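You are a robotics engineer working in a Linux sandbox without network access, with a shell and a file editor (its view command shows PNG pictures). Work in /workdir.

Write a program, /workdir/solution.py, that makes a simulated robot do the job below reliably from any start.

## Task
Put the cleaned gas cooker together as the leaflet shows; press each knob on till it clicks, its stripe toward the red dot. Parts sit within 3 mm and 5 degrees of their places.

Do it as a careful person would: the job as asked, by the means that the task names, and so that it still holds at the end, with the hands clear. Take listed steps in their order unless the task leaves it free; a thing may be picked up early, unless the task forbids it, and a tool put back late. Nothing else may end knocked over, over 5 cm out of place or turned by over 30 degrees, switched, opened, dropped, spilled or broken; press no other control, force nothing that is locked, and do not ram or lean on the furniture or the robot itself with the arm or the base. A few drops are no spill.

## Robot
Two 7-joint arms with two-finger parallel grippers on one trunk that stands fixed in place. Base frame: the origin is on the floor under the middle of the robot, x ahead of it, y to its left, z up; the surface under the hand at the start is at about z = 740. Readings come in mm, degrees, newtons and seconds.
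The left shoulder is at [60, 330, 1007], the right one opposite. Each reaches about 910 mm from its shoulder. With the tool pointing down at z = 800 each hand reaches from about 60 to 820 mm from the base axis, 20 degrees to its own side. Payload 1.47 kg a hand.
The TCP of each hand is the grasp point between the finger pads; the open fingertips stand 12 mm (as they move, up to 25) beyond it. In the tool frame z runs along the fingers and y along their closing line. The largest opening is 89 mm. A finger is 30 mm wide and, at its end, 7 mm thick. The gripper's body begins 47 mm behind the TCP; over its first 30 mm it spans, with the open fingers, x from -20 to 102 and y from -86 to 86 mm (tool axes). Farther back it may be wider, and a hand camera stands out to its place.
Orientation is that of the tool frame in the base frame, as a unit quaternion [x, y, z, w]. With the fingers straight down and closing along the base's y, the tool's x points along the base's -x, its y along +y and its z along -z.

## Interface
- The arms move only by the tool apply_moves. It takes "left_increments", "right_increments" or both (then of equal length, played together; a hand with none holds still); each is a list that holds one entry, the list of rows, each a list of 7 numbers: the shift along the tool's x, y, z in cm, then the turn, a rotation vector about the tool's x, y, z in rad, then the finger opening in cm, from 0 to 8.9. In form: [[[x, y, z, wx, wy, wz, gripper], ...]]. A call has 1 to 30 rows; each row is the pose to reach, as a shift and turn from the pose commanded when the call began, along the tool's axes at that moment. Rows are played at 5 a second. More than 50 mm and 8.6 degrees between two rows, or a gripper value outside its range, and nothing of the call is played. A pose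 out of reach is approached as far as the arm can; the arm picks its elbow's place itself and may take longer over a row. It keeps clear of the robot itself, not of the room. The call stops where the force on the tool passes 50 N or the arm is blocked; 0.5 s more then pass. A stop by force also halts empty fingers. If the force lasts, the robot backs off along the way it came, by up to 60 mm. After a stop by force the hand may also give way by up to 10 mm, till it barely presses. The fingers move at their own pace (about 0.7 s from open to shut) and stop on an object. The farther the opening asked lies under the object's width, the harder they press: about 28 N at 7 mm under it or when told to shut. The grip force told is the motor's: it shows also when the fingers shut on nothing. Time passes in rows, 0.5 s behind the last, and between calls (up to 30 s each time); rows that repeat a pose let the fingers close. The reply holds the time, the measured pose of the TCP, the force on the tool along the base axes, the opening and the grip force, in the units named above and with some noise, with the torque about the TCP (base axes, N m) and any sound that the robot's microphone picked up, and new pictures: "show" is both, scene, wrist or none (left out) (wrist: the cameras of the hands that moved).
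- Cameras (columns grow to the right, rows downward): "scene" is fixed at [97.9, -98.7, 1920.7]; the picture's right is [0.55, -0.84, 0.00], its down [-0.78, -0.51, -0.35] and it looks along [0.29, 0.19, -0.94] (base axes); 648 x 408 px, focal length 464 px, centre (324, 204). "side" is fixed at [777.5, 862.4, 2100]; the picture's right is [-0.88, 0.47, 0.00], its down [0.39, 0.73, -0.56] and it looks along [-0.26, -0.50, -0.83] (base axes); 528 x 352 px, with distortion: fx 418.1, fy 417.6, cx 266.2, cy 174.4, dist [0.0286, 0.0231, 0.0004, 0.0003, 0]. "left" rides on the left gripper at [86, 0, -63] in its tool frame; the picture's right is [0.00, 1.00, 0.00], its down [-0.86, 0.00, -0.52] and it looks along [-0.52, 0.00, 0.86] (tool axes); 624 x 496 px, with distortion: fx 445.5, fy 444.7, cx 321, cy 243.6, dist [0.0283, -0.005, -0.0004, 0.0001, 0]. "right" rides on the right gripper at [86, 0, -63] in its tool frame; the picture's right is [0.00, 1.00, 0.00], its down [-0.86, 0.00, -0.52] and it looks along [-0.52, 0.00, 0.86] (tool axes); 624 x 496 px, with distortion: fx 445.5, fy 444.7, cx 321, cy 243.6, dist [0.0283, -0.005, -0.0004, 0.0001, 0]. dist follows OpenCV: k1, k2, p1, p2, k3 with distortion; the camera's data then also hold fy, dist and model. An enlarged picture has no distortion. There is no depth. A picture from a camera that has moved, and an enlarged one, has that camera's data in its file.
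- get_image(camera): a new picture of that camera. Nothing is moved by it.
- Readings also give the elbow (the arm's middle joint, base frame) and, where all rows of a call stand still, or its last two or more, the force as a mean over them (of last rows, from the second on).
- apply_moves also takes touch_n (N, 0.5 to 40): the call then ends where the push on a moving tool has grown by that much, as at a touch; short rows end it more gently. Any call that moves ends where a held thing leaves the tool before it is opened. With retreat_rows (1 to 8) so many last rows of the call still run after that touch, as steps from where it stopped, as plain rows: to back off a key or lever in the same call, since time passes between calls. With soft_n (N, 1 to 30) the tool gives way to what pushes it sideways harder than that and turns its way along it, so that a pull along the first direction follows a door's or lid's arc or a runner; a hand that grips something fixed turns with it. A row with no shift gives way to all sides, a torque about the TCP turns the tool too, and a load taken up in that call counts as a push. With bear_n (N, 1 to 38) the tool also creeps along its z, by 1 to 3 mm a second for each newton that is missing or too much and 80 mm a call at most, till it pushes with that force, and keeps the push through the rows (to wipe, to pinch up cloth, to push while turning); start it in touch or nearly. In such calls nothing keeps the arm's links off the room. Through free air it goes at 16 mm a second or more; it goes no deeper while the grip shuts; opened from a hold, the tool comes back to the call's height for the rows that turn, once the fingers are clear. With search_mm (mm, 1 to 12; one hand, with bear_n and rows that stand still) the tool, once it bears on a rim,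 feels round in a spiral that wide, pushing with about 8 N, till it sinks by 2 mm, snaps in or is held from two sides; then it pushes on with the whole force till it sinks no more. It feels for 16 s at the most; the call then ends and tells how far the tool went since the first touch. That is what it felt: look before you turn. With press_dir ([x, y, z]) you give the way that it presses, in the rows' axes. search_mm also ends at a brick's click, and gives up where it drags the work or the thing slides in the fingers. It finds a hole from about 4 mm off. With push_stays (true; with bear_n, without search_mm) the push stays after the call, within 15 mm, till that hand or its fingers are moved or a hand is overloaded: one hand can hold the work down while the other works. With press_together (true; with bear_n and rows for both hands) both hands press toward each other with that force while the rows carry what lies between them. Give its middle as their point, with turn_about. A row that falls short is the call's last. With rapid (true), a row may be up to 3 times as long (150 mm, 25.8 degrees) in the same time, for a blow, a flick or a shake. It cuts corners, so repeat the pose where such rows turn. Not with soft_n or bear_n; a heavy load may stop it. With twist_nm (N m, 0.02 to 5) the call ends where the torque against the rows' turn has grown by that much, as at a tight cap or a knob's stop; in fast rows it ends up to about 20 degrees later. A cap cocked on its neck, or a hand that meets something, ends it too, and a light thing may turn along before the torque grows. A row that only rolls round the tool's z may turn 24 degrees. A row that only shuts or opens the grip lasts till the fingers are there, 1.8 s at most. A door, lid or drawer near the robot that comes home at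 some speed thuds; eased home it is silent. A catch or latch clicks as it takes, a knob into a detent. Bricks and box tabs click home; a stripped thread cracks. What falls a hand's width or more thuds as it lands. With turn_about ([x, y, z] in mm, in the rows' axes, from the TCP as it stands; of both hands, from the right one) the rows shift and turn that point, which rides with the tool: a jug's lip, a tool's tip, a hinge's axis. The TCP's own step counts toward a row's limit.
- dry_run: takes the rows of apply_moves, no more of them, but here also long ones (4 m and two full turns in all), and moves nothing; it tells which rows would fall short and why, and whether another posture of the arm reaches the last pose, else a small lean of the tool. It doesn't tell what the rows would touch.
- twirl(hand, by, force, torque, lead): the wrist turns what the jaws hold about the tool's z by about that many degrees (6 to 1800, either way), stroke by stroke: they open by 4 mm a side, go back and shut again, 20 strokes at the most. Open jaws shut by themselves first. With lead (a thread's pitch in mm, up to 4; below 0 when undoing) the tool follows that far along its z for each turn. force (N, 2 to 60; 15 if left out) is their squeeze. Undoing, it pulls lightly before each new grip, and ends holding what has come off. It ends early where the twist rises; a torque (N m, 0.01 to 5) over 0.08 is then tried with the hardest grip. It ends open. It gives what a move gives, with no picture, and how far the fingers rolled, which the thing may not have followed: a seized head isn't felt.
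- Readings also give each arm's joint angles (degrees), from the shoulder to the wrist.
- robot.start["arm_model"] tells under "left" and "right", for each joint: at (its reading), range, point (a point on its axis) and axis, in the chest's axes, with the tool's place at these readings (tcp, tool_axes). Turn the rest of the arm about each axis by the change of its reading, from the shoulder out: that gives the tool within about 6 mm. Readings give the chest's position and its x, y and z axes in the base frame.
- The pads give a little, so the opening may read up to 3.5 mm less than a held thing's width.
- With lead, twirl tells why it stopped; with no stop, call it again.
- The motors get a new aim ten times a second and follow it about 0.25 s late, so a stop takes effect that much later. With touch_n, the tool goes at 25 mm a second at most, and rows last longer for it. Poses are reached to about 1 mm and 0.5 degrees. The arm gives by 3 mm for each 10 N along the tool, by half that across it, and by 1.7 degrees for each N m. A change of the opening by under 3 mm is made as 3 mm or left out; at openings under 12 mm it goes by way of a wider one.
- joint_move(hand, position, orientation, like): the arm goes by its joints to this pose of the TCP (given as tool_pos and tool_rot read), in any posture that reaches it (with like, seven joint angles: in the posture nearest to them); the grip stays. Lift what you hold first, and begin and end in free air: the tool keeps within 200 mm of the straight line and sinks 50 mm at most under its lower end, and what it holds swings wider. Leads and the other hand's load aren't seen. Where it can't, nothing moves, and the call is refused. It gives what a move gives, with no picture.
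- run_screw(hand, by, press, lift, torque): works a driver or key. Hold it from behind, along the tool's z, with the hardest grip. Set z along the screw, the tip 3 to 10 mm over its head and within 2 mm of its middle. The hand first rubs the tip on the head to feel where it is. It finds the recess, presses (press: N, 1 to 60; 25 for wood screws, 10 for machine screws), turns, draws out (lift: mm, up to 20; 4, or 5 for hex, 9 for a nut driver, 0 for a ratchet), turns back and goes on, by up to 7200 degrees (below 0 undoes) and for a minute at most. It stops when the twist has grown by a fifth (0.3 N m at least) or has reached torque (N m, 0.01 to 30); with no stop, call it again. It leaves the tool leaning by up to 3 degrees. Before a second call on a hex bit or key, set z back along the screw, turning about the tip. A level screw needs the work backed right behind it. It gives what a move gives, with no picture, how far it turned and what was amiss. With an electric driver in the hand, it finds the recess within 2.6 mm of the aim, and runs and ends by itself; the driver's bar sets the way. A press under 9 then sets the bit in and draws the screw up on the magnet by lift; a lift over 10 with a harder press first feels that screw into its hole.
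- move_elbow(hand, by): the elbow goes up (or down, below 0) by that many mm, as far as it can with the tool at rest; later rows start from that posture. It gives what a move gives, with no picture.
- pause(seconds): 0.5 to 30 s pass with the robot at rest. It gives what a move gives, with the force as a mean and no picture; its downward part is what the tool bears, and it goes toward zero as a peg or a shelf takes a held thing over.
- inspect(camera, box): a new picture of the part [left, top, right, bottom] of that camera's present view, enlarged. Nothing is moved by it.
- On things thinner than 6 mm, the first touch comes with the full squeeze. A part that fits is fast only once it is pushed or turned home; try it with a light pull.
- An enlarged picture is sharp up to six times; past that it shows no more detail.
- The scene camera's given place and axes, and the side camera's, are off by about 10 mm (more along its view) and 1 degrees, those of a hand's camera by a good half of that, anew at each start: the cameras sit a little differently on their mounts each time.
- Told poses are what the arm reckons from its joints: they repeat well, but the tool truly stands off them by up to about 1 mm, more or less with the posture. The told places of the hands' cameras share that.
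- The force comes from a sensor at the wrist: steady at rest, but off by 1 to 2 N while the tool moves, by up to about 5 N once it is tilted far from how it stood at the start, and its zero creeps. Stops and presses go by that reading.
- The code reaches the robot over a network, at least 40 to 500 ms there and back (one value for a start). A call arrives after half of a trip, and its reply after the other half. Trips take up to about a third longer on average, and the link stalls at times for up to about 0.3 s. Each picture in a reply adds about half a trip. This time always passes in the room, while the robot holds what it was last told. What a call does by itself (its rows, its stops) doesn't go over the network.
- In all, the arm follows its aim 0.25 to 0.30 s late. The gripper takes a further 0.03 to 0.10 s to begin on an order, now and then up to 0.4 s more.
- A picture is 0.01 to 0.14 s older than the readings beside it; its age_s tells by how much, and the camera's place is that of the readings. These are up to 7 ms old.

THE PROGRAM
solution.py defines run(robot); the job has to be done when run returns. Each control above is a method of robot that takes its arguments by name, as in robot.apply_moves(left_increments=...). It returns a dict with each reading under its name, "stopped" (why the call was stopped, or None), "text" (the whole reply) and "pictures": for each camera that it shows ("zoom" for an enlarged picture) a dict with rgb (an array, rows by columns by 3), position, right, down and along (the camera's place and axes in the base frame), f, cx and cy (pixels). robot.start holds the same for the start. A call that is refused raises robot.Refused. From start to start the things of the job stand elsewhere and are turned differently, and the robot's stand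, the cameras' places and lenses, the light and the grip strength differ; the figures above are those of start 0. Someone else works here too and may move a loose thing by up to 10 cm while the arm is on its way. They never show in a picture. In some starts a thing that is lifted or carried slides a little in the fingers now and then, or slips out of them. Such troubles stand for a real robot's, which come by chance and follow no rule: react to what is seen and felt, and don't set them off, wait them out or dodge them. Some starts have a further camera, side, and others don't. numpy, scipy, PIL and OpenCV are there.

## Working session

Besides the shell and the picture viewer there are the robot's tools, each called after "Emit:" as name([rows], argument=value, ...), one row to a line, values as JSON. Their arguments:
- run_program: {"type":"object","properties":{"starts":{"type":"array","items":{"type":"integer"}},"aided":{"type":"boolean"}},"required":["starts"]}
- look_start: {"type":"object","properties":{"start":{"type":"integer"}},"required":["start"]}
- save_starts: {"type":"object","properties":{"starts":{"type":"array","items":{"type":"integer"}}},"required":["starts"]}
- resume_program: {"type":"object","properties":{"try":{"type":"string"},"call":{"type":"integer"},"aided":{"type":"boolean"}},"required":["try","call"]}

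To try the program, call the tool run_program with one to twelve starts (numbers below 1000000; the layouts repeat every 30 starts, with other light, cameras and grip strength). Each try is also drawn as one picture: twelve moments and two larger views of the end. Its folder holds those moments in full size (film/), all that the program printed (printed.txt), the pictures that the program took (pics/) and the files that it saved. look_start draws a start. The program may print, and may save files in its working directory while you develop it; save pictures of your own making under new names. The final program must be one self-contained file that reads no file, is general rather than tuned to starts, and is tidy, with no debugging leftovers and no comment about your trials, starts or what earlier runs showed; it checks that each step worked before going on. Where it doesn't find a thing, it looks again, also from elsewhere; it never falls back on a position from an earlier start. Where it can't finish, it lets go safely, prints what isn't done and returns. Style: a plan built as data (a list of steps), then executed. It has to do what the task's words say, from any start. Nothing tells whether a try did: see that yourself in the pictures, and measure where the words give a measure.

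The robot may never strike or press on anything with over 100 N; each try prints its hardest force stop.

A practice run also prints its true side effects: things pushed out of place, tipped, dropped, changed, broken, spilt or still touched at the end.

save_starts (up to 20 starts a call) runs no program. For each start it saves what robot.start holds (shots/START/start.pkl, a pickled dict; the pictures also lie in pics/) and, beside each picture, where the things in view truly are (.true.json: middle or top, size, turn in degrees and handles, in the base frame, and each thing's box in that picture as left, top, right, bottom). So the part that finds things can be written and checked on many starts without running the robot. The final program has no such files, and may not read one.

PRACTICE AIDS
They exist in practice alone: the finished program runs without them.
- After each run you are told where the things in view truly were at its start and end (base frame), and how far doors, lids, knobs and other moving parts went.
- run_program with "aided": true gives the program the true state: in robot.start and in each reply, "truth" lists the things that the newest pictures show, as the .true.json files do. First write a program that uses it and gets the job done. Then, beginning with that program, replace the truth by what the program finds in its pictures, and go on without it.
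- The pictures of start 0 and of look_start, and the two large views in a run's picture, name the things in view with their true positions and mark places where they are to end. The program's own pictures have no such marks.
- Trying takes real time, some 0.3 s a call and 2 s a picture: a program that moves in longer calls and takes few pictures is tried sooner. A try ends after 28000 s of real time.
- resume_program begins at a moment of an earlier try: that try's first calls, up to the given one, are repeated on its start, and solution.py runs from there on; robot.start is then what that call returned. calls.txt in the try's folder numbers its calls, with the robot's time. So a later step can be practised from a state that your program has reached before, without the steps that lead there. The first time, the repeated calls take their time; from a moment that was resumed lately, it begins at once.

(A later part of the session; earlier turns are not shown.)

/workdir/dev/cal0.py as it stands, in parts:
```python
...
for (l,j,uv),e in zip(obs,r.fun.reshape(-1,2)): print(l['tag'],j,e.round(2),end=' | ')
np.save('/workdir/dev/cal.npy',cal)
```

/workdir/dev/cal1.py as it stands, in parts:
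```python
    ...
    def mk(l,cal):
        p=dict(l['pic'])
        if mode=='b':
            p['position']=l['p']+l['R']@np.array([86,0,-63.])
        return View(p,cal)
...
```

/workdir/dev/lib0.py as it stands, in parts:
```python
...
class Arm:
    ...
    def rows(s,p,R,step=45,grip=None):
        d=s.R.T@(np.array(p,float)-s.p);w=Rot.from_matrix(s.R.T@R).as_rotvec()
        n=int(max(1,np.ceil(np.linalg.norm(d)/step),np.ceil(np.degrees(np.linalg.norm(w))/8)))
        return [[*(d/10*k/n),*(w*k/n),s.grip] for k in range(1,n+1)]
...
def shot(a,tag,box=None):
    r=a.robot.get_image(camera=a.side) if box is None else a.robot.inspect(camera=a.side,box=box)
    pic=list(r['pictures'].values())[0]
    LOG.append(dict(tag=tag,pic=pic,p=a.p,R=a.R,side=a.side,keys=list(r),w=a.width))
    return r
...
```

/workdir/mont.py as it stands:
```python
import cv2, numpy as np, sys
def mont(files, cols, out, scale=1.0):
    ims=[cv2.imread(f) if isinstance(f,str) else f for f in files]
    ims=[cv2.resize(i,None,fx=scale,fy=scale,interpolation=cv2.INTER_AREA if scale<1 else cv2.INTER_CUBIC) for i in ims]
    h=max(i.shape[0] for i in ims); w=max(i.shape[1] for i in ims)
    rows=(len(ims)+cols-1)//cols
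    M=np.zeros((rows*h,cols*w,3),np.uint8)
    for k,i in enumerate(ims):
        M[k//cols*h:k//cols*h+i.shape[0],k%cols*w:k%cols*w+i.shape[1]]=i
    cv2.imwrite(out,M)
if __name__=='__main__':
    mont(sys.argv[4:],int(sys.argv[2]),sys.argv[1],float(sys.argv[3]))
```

```bash
mkdir -p /workdir/src; cd /workdir/src; cat > a_geometry.py <<'E'
"""Puts the two-ring gas cooker together in the order that its leaflet shows.

Each hand calibrates its camera on the dots of the cooker. Parts are found by matching
models of their edges to the hand cameras' pictures, and PLAN, at the end of this file,
is then carried out step by step. Units are mm, degrees and newtons; a pose is a 4x4 matrix.
"""
import itertools
from collections import namedtuple
from dataclasses import dataclass

import cv2
import numpy as np
from scipy import ndimage, optimize
from scipy.spatial.transform import Rotation


# ---------------------------------------------------------------------------- poses

def shift(x=0.0, y=0.0, z=0.0):
    pose = np.eye(4)
    pose[:3, 3] = x, y, z
    return pose


def turn(axis, degrees):
    pose = np.eye(4)
    pose[:3, :3] = Rotation.from_euler(axis, degrees, degrees=True).as_matrix()
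    return pose


def motion(vector):
    """The pose for a shift and a rotation vector (in degrees), given as six numbers."""
    pose = shift(*vector[:3])
    pose[:3, :3] = Rotation.from_rotvec(np.radians(vector[3:6])).as_matrix()
    return pose


def between(start, end):
    """The six numbers of the motion from one pose to another, in the axes of the first."""
    step = inverse(start) @ end
    return np.r_[step[:3, 3], np.degrees(Rotation.from_matrix(step[:3, :3]).as_rotvec())]


def apart(first, second):
    """The distance and the angle between two poses."""
    step = between(first, second)
    return norm(step[:3]), norm(step[3:])


def transform(pose, points):
    return np.asarray(points, float) @ pose[:3, :3].T + pose[:3, 3]


def heading(pose):
    """How far a pose that stands about upright is turned round the vertical."""
    return np.degrees(np.arctan2(pose[1, 0] - pose[0, 1], pose[0, 0] + pose[1, 1]))


def wrap(degrees):
    return (degrees + 180) % 360 - 180


def grid(*axes):
    """All combinations of the values along each axis, one to a row."""
    return np.stack(np.meshgrid(*axes, indexing="ij"), -1).reshape(-1, len(axes)).astype(float)


def span(half, step):
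    """Values from -half to half, with zero among them."""
    count = int(round(half / step))
    return np.arange(-count, count + 1) * step


def level_poses(spots, turns=(0,)):
    """Upright poses at all these spots, each turned by each of these angles."""
    poses = np.tile([turn("z", angle) for angle in turns], (len(spots), 1, 1, 1))
    poses[..., :3, 3] = np.asarray(spots)[:, None]
    return poses.reshape(-1, 4, 4)


inverse, norm = np.linalg.inv, np.linalg.norm
DOWN = turn("x", 180)


E
cat > b_shapes.py <<'E'
# --------------------------------------------------------------------------- shapes

def circle(radius, z):
    """An edge as rows of a point and the piece of edge that this point stands for."""
    count = max(16, int(2 * radius))
    angles = np.arange(count) * 2 * np.pi / count
    x, y, flat = radius * np.cos(angles), radius * np.sin(angles), np.zeros(count)
    return np.c_[x, y, flat + z, np.c_[-y, x, flat] * 2 * np.pi / count]


def line(start, end, spacing=6.0):
    along = np.subtract(end, start)
    count = int(np.ceil(norm(along) / spacing))
    points = start + np.outer((np.arange(count) + 0.5) / count, along)
    return np.c_[points, np.tile(along / count, (count, 1))]


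def box_edges(low, high):
    corners = grid(*zip(low, high))
    return np.vstack([line(a, b) for a, b in itertools.combinations(corners, 2)
                      if np.count_nonzero(a - b) == 1 and norm(a - b) > 9])


def box_distance(low, high, points):
    beyond = np.maximum(np.subtract(low, points), np.subtract(points, high))
    return norm(np.maximum(beyond, 0), axis=-1) + np.minimum(beyond.max(-1), 0)


class Shape:
    """A solid, made of a turned profile and of boxes, and the edges that it shows.

    The origin is the middle of the underside. Creases show wherever they are in sight,
    contours only against the background. Turned by its period, the shape is the same again;
    the period of a round shape is 0.
    """

    def __init__(self, name, profile=(), boxes=(), creases=(), contours=(), period=0):
        self.name, self.boxes, self.period = name, boxes, period
        self.edges = np.vstack([*creases, *contours])
        self.is_contour = np.arange(len(self.edges)) >= sum(map(len, creases))
        self.lengths = norm(self.edges[:, 3:], axis=1)
        self.radius = norm(self.edges[:, :2], axis=1).max()
        self.height = max([z for _, z in profile] + [high[2] for _, high in boxes])
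        self.section = None
        if profile:
            outline = np.float32([(r or -50, z) for r, z in profile])
            self.section = np.array([[-cv2.pointPolygonTest(outline, (r / 2, z / 2 - 5), True)
                                      for z in range(100)] for r in range(140)])
        from_above = self.in_sight(np.array([0, 0, 1000.0]))
        self.plan_edges = self.edges[from_above][::max(1, from_above.sum() // 48)]

    def distance(self, points):
        """How far these points are outside the solid; below zero inside it."""
        distances = [box_distance(low, high, points) for low, high in self.boxes]
        if self.section is not None:
            cell = np.stack([2 * norm(points[..., :2], axis=-1), 2 * points[..., 2] + 10], -1)
            inner = np.clip(cell, 0, np.subtract(self.section.shape, 1))
            near = ndimage.map_coordinates(self.section, np.moveaxis(inner, -1, 0), order=1)
            distances.append(near + norm(cell - inner, axis=-1) / 2)
        return np.min(distances, axis=0)

    def in_sight(self, eye):
        """Which edge points show to an eye at this place in the shape's own axes."""
        rays = eye - self.edges[:, :3]
        rays /= norm(rays, axis=1, keepdims=True)
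        steps = np.geomspace(1, 1.5 * self.height + 10, 18)
        samples = self.edges[:, None, :3] + rays[:, None] * np.r_[steps, -steps][:, None]
        before, behind = np.split(self.distance(samples) < -0.3, 2, axis=1)
        return ~(before.any(axis=1) | behind.any(axis=1) & self.is_contour)


def bowl(name, rim, hole):
    creases = [(rim, 15), (rim - 4, 15), (rim - 14, 3), (hole, 3)]
    profile = [*creases, (hole, 0), (rim - 10, 0)]
    return Shape(name, profile, creases=[circle(*at) for at in creases])


def crown(name, radius):
    creases = [(radius, 26), (radius - 7, 26), (14.3, 10)]
    profile = [*creases[:2], (radius - 7, 10), (14.3, 10), (14.3, 0), (radius, 0)]
    return Shape(name, profile, creases=[circle(*at) for at in creases],
                 contours=[circle(radius, 0)])


def cap(name, radius):
    profile = [(0, 15.5), (radius / 2, 14.6), (radius, 12), (radius, 7),
               (radius - 8, 7), (radius - 8, 0), (0, 0)]
    return Shape(name, profile, contours=[circle(radius, 12), circle(radius, 7)])


def tube():
    profile = [(8, 32), (10, 32), (10, 19), (13.5, 19), (13.5, 16), (8.5, 16), (8.5, 0),
               (6.5, 0), (6.5, 19), (8, 19)]
    return Shape("mixing tube", profile, creases=[circle(8, 32), circle(10, 32), circle(13.5, 19)],
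                 contours=[circle(13.5, 16), circle(8.5, 1)])


def ring():
    creases = [(24, 5.5), (21.5, 8), (6.3, 8)]
    return Shape("knob ring", [*creases, (6.3, 0), (24, 0)],
                 creases=[circle(*at) for at in creases])


def knob():
    """The stripe lies along x."""
    ridge = (-17, -5.4, 10), (17, 5.4, 26.5)
    stripe = [(3, -1.7, 27), (15.5, -1.7, 27), (15.5, 1.7, 27), (3, 1.7, 27)]
    return Shape("knob", [(0, 11), (17.8, 11), (17.8, 0), (0, 0)], [ridge],
                 creases=[line(stripe[i - 1], stripe[i], 1.7) for i in range(4)],
                 contours=[circle(17.8, 11), circle(17.8, 0), box_edges(*ridge)], period=360)


def pan_support():
    side = [((69, -76, 0), (76, 76, 7)), ((68, -4, 7), (76, 4, 47)), ((34, -4, 47), (76, 4, 60))]
    boxes = [np.sort(transform(turn("z", angle), box).round(3), axis=0)
             for angle in range(0, 360, 90) for box in side]
    return Shape("pan support", boxes=boxes, contours=[box_edges(*box) for box in boxes], period=90)


def burner_boss(name, radius):
    creases = [(radius, 16.5), (radius - 1.5, 18), (10.7, 18), (9.2, 16.5)]
    return Shape(name, [*creases, (9.2, 0), (radius, 0)],
                 creases=[circle(*at) for at in creases], contours=[circle(radius, 0)])


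SMALL_BOWL, LARGE_BOWL = bowl("small drip bowl", 52, 21.5), bowl("large drip bowl", 61, 25)
SMALL_CROWN, LARGE_CROWN = crown("small burner crown", 25.5), crown("large burner crown", 29.5)
SMALL_CAP, LARGE_CAP = cap("small burner cap", 25.5), cap("large burner cap", 29.5)
TUBE, RING, KNOB, PAN_SUPPORT = tube(), ring(), knob(), pan_support()
BOSSES = {"small": burner_boss("small boss", 20.5), "large": burner_boss("large boss", 24)}
KINDS = (SMALL_BOWL, LARGE_BOWL, TUBE, SMALL_CROWN, LARGE_CROWN, SMALL_CAP, LARGE_CAP,
         PAN_SUPPORT, RING, KNOB)

# The cooker's origin is the middle of its top; x points from the knobs to the burners.
COOKER_BODY = (-125, -200, -62), (125, 200, 0)
BURNER_X, SPINDLE_X, BURNER_Y = 17.5, -94.5, 100
PLATE_HALF, PLATE_TOP, SPINDLE_TOP = 68.5, 4, 19
DOTS = np.array([(x, y + side, 0) for side in (BURNER_Y, -BURNER_Y)
                 for x, y in ((-65, 0), (-94.5, 31), (-113.5, 22.8))])
DOT_IS_RED = np.array([True, False, False] * 2)
DOT_RADII = np.array([3.2, 3.2, 1.9] * 2)


E
cat > c_vision.py <<'E'
# --------------------------------------------------------------------------- seeing

CAMERA_MOUNT = shift(86, 0, -63) @ turn("y", -31.15) @ turn("z", 90)

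Match = namedtuple("Match", "shape pose share evidence seen")
NO_MATCH = Match(None, None, 0.0, -np.inf, 0.0)


def fingertip(opening):
    """How far beyond the TCP the fingers end; they swing forward as they close."""
    return np.interp(opening, [0, 15, 30, 45, 60, 75, 89], [24.1, 25.1, 24.8, 23.5, 21, 17.1, 12.3])


def finger_boxes(opening):
    """Pad, back and knuckle of both fingers, as boxes in the tool's axes."""
    inner, end = opening / 2, fingertip(opening)
    one = [((-15, inner, end - 39), (15, inner + 7, end)),
           ((-8, inner + 7, end - 45), (8, inner + 14, end - 7)),
           ((-14, inner, end - 58), (14, inner + 19, end - 39))]
    return [np.sort(np.multiply(box, (1, side, 1)), axis=0) for side in (1, -1) for box in one]


class View:
    """A picture from a hand's camera, with the edges that are in it."""

    def __init__(self, picture, correction, opening):
        axes = np.array([picture["right"], picture["down"], picture["along"]]).T
        self.told = shift(*picture["position"])
        self.told[:3, :3] = Rotation.from_matrix(axes).as_matrix()
        self.tool = self.told @ inverse(CAMERA_MOUNT)
        self.camera = self.told @ correction
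        self.focal = np.array([picture["f"], picture.get("fy", picture["f"])])
        self.centre = np.array([picture["cx"], picture["cy"]]) - 0.5
        self.rgb = self._undistorted(picture)
        self.size = np.array(self.rgb.shape[1::-1])
        self.open = np.zeros(self.rgb.shape[:2], np.uint8)
        self.open[3:-3, 3:-3] = 1
        for box in finger_boxes(opening):
            self.cover(self.tool, box)
        self._find_edges()

    def _undistorted(self, picture):
        matrix = np.eye(3)
        matrix[[0, 1], [0, 1]], matrix[:2, 2] = self.focal, self.centre
        rgb = np.asarray(picture["rgb"], np.uint8)
        maps = cv2.initUndistortRectifyMap(matrix, np.float64(picture.get("dist", [0] * 5)), None,
                                           matrix, rgb.shape[1::-1], cv2.CV_32FC1)
        return cv2.remap(rgb, *maps, cv2.INTER_CUBIC, borderMode=cv2.BORDER_REPLICATE)

    def _find_edges(self):
        """Notes for each pixel the nearest edge point, to a fraction of a pixel, and its normal."""
        smooth = cv2.GaussianBlur(self.rgb.astype(np.float32), (0, 0), 0.9)
        dx, dy = (cv2.Sobel(smooth, cv2.CV_32F, *order, scale=1 / 8) for order in ((1, 0), (0, 1)))
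        xx, yy, xy = (dx * dx).mean(2), (dy * dy).mean(2), (dx * dy).mean(2)
        strength = np.sqrt(xx + yy)
        angle = np.arctan2(2 * xy, xx - yy) / 2
        normals = np.dstack([np.cos(angle), np.sin(angle)])
        pixels = np.dstack(np.indices(strength.shape)[::-1]).astype(np.float32)
        ahead, behind = (cv2.remap(strength, pixels + way * normals, None, cv2.INTER_LINEAR)
                         for way in (1, -1))
        bend = 2 * strength - ahead - behind
        floor = max(1.5, 3 * np.percentile(strength, 35))
        edge = (strength >= np.maximum(ahead, behind)) & (strength > floor) & (bend > 0.1 * strength)
        points = pixels + normals * ((ahead - behind) / (2 * np.maximum(bend, 1e-3)))[..., None]
        nearest = tuple(ndimage.distance_transform_edt(~edge, return_distances=False,
                                                       return_indices=True))
        self.nearest_edge = np.dstack([points, normals])[nearest]

    def cover(self, pose, box):
        """Marks what this box hides."""
        corners = transform(inverse(self.camera) @ pose, grid(*zip(*box)))
        if corners[:, 2].min() > 10:
            hull = cv2.convexHull(np.int32(self.pixels(corners).round()))
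            cv2.fillConvexPoly(self.open, hull, 0)
            cv2.polylines(self.open, [hull], True, 0, 5)

    def pixels(self, local):
        """Where points that are given in the camera's axes lie in the picture."""
        return local[..., :2] / np.maximum(local[..., 2:], 1) * self.focal + self.centre

    def project(self, points):
        return self.pixels(transform(inverse(self.camera), points))

    def cells(self, pixels):
        """The rows and columns of these pixels, held within the picture."""
        cells = np.clip(pixels + 0.5, 0, self.size - 1).astype(np.int32)
        return cells[..., 1], cells[..., 0]

    def shows(self, points):
        return self.open[self.cells(self.project(points))] > 0

    def on_level(self, pixels, z):
        """The points at height z that show at these pixels."""
        rays = np.c_[(pixels - self.centre) / self.focal, np.ones(len(pixels))]
        rays = rays @ self.camera[:3, :3].T
        eye = self.camera[:3, 3]
        return eye + rays * (z - eye[2]) / np.minimum(rays[:, 2:], -0.05)

    def compare(self, edges, poses, tolerance):
        """Compares a model's edge points, at each of these poses, with the picture.

        Gives their agreement (-1 to 1), whether they show, their misses in pixels,
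        and their normals and places in the camera's axes.
        """
        local = np.float32(inverse(self.camera) @ poses)
        rotations = local[..., :3, :3].swapaxes(-1, -2)
        points = np.float32(edges[:, :3]) @ rotations + local[..., None, :3, 3]
        ways = np.float32(edges[:, 3:]) @ rotations
        ways = ways[..., :2] * points[..., 2:] - points[..., :2] * ways[..., 2:]
        normals = ways[..., ::-1] * np.float32([-1, 1]) / (norm(ways, axis=-1, keepdims=True) + 1e-6)
        pixels = self.pixels(points)
        cells = self.cells(pixels)
        found, shown = self.nearest_edge[cells], self.open[cells] > 0
        offsets = found[..., :2] - pixels
        width = np.maximum(tolerance * self.focal[0] / np.maximum(points[..., 2], 1), 1.0)
        aligned = 2 * (found[..., 2:] * normals).sum(-1) ** 4 - 1
        agreement = np.maximum(aligned, -0.4) * np.exp(-(offsets ** 2).sum(-1) / (2 * width ** 2))
        return agreement * shown, shown, (offsets * normals).sum(-1), normals, points

    def scores(self, edges, poses, tolerance):
        """The mean agreement of the edges at each pose."""
        weights = norm(edges[:, 3:], axis=1)
        batches = np.array_split(poses, 1 + len(poses) * len(edges) // 100000)
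        agreement = [self.compare(edges, batch, tolerance)[0] @ weights for batch in batches]
        return np.concatenate(agreement) / max(weights.sum(), 1)

    def edges_in_sight(self, shape, pose):
        return shape.edges[shape.in_sight(transform(inverse(pose), self.camera[:3, 3]))]

    def refine(self, shape, pose, leeway, frame=None, tolerance=1.6):
        """Pulls a shape onto the picture's edges and tells how well it then agrees with them.

        leeway is how far it is likely to be shifted along and turned round the frame's axes.
        """
        frame = shift(*pose[:3, 3]) if frame is None else frame
        local = inverse(self.camera) @ frame
        edges, leeway, change = self.edges_in_sight(shape, pose), np.array(leeway), np.zeros(6)
        moved = pose
        for width in np.geomspace(tolerance, 0.35, 7):
            agreement, _, misses, normals, points = self.compare(edges, moved, width)
            depth = np.maximum(points[:, 2:], 1)
            slopes = np.c_[normals, -(normals * points[:, :2] / depth).sum(1)] * self.focal[0] / depth
            turning = np.cross(points - local[:3, 3], slopes) * np.pi / 180
            rates = np.c_[slopes @ local[:3, :3], turning @ local[:3, :3]] * leeway
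            weighted = rates.T * np.maximum(agreement, 0)
            change += np.linalg.solve(weighted @ rates + np.eye(6), weighted @ misses - change)
            moved = frame @ motion(change * leeway) @ inverse(frame) @ pose
        agreement, shown = self.compare(edges, moved, 0.6)[:2]
        lengths = norm(edges[:, 3:], axis=1)
        agreed, seen = agreement @ lengths, shown @ lengths
        return Match(shape, moved, agreed / max(seen, 1), agreed - 0.35 * seen,
                     seen / max(lengths.sum(), 1))

    def locate(self, shape, pose, within, any_turn=False):
        """The best match of an upright shape on its level, up to so far from this pose."""
        step = max(1.5, within / 8)
        turn_step = np.degrees(step / shape.radius)
        half_turn = shape.period / 2 if any_turn else min(shape.period, 8)
        spots = pose[:3, 3] + grid(span(within, step), span(within, step), [0])
        poses = level_poses(spots, heading(pose) + span(half_turn, turn_step))
        edges = self.edges_in_sight(shape, pose)
        best = poses[self.scores(edges, poses, 0.7 * step).argmax()]
        return self.refine(shape, best, [3, 3, 0, 0, 0, 10 * bool(shape.period)], tolerance=step)

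    def search(self, shape, spots, count):
        """The few best matches of an upright shape at these spots, which form a grid."""
        spots = spots[self.shows(spots + (0, 0, shape.height / 2))]
        turns = np.arange(0, 90, 6) if shape is PAN_SUPPORT else [0]
        if not len(spots):
            return []
        poses = level_poses(spots, turns)
        scores = self.scores(shape.plan_edges, poses, 3.0)
        matches = []
        while len(matches) < count and scores.max() > 0.12:
            best = poses[scores.argmax()]
            scores[norm(poses[:, :2, 3] - best[:2, 3], axis=1) < 0.7 * shape.radius] = 0
            matches.append(self.locate(shape, best, 4.5, any_turn=shape is KNOB))
        return matches

    def dots(self):
        """Small round dark spots on a light ground: their pixels, areas and redness."""
        green = self.rgb[..., 1].astype(np.float32)
        ground = cv2.morphologyEx(cv2.blur(green, (3, 3)), cv2.MORPH_CLOSE, np.ones((35, 35)))
        darkness = 1 - green / np.maximum(ground, 1)
        count, labels, stats, _ = cv2.connectedComponentsWithStats(np.uint8(darkness > 0.35))
        spots = []
        for label in range(1, count):
            left, top, width, height, area = stats[label]
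            window = np.s_[max(top - 3, 0):top + height + 3, max(left - 3, 0):left + width + 3]
            inside = labels[window] == label
            alone = np.count_nonzero(labels[window]) == area and self.open[window].all()
            if alone and 4 <= area <= 1200 and area > 0.55 * width * height:
                row, column = ndimage.center_of_mass(np.clip(darkness[window] - 0.15, 0, 0.45))
                colour = self.rgb[window][inside].mean(0)
                spots.append((column + window[1].start, row + window[0].start, area,
                              colour[0] > 1.6 * colour[1]))
        spots = np.reshape(spots, (-1, 4))
        return spots[:, :2], spots[:, 2], spots[:, 3] > 0


E
cd /workdir; cat > dev/t1.py <<'E'
import sys,pickle,json,glob,time
sys.path.insert(0,'/workdir')
exec(''.join(open(f'/workdir/src/{f}.py').read() for f in ('a_geometry','b_shapes','c_vision')))
from mont import mont
NAME={'small drip bowl':SMALL_BOWL,'large drip bowl':LARGE_BOWL,'brass mixing tube':TUBE,'small burner crown':SMALL_CROWN,'large burner crown':LARGE_CROWN,'small burner cap':SMALL_CAP,'large burner cap':LARGE_CAP,'pan support':PAN_SUPPORT,'chrome knob ring':RING,'gas knob':KNOB}
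def truth(s):
    T={}
    for f in glob.glob(f'/workdir/shots/{s%30}/pics/*.true.json'):
        for t in json.load(open(f))['things']: T[(t['name'],tuple(t['centre']))]=t
    return list(T.values())
def draw(v,ms,k=1,edges=False):
    a=cv2.resize(np.ascontiguousarray(v.rgb[...,::-1]),None,fx=k,fy=k,interpolation=cv2.INTER_CUBIC)
    m=cv2.resize(v.open,None,fx=k,fy=k,interpolation=cv2.INTER_NEAREST)==0
    a[m]=a[m]//2+np.uint8([0,0,60])
    if edges:
        p=np.unique(v.nearest_edge[...,:2].reshape(-1,2),axis=0);p=np.clip(((p+.5)*k).astype(int),0,v.size*k-1);a[p[:,1],p[:,0]]=(255,255,0)
    for m in ms:
        e=v.edges_in_sight(m.shape,m.pose);ag=v.compare(e,m.pose,0.6)[0];p=(v.project(transform(m.pose,e[:,:3]))+.5)*k
        for q,g in zip(p,ag): cv2.circle(a,(int(q[0]),int(q[1])),1,(0,255,0) if g>0.5 else (0,0,255),-1)
        cv2.putText(a,f'{m.shape.name[:1]}{m.shape.name.split()[-1]} {m.share:.2f} {m.evidence:.0f}',(int(p[:,0].min()),int(p[:,1].min())-2),0,0.5,(0,255,255),1)
    return a
if __name__=='__main__':
  ims=[];rows=[]
  for s in range(20):
    d=pickle.load(open(f'/workdir/shots/{s}/start.pkl','rb'));T=truth(s)
    ck=[t for t in T if t['name'].startswith('two')][0]['centre']
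    for side in ('left','right'):
        t0=time.time()
        v=View(d['pictures'][side],np.eye(4),88.8);v.cover(shift(ck[0],ck[1],802),COOKER_BODY)
        ms=[]
        for k in KINDS:
            st=7 if k is PAN_SUPPORT else 4
            sp=grid(np.arange(200,950,st),np.arange(-650,750,st),[740])
            ms+=v.search(k,sp,4)
        keep=[]
        for m in sorted(ms,key=lambda m:-m.evidence):
            if m.evidence>0 and m.seen>0.6 and all(norm(m.pose[:2,3]-o.pose[:2,3])>0.75*(m.shape.radius+o.shape.radius) for o in keep): keep.append(m)
        for m in keep:
            ok=any(NAME.get(t['name']) is m.shape and norm(m.pose[:2,3]-t['centre'][:2])<22 for t in T)
            rows.append((m.shape.name,ok,m.share,m.evidence,s,side))
        for t in T:
            k=NAME.get(t['name'])
            if k and v.shows(np.array(t['centre'])+circle(k.radius,0)[:,:3]).mean()>0.9 and not any(m.shape is k and norm(m.pose[:2,3]-t['centre'][:2])<22 for m in keep): print('missed',s,side,t['name'],[(round(m.share,2),round(m.evidence)) for m in ms if m.shape is k and norm(m.pose[:2,3]-t['centre'][:2])<22])
        if s in (1,2,5) : ims.append(draw(v,keep))
    print(s,round(time.time()-t0,1),end='; ')
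  for k in KINDS:
    g=np.array([r[2:4] for r in rows if r[0]==k.name and r[1]]).reshape(-1,2)
    print('\n',k.name,len(g),len(g) and (g.min(0).round(2),np.median(g,0).round(2)),'false',[(round(r[2],2),round(r[3]),r[4],r[5][0]) for r in rows if r[0]==k.name and not r[1]],end='')
  mont(ims,3,'/workdir/v/a.png')
E
python3 dev/t1.py 2>&1 | sed 's/np.float64//g'
```

```text
missed 0 left gas knob []
0 6.5; missed 1 right small burner crown []
1 6.3; missed 2 left chrome knob ring [((0.5), 48)]
missed 2 left large burner crown [((0.26), -48)]
2 6.6; 3 3.3; missed 4 left large burner crown [((0.25), -51)]
missed 4 right small burner crown []
4 5.4; missed 5 right small burner crown []
5 5.8; missed 6 left large burner crown []
6 5.7; missed 7 right small burner crown [((0.16), -82)]
7 6.3; missed 8 left large burner crown [((0.21), -65)]
8 4.2; missed 9 left large burner crown [((0.16), -91)]
9 6.5; missed 10 left gas knob []
10 4.3; missed 11 left large burner crown [((0.14), -107), ((0.28), -37)]
11 5.3; missed 12 right small burner crown [((0.23), -51)]
12 4.0; missed 13 left large burner crown [((0.17), -92)]
13 3.5; missed 14 left large burner crown [((0.18), -87)]
missed 14 right small burner crown [((0.31), -20)]
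14 5.1; 15 4.1; missed 16 right small burner crown [((0.23), -47)]
missed 16 right gas knob []
16 3.8; missed 17 right small burner crown []
17 4.5; 18 3.4; missed 19 left large burner crown [((0.26), -45)]
19 3.0; 
 small drip bowl 18 (array([  0.48, 120.36]), array([  0.72, 354.92])) false []
 large drip bowl 16 (array([  0.48, 155.42]), array([  0.72, 371.38])) false []
 mixing tube 28 (array([ 0.44, 19.18]), array([ 0.68, 81.29])) false [((0.35), 0, 11, 'l'), ((0.36), 2, 12, 'l'), ((0.6), 64, 13, 'l'), ((0.39), 10, 17, 'l')]
 small burner crown 0 0 false []
 large burner crown 0 0 false []
 small burner cap 6 (array([0.37, 3.49]), array([ 0.54, 27.96])) false [((0.6), 53, 2, 'l'), ((0.43), 15, 5, 'l'), ((0.39), 6, 12, 'r'), ((0.37), 3, 12, 'r')]
 large burner cap 8 (array([ 0.5 , 20.11]), array([ 0.6 , 47.72])) false [((0.38), 6, 2, 'l'), ((0.42), 10, 3, 'l'), ((0.37), 5, 4, 'l'), ((0.4), 11, 6, 'r'), ((0.36), 2, 8, 'l'), ((0.36), 2, 14, 'l'), ((0.41), 12, 15, 'r'), ((0.37), 5, 18, 'r'), ((0.42), 14, 19, 'l')]
 pan support 32 (array([ 0.38, 44.98]), array([  0.53, 270.7 ])) false []
 knob ring 27 (array([ 0.51, 46.08]), array([ 0.6 , 78.97])) false [((0.56), 42, 7, 'r'), ((0.37), 6, 9, 'l'), ((0.37), 4, 12, 'l'), ((0.38), 9, 15, 'l')]
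 knob 40 (array([ 0.41, 11.21]), array([ 0.64, 50.54])) false [((0.42), 14, 6, 'r'), ((0.36), 1, 15, 'r')]
```

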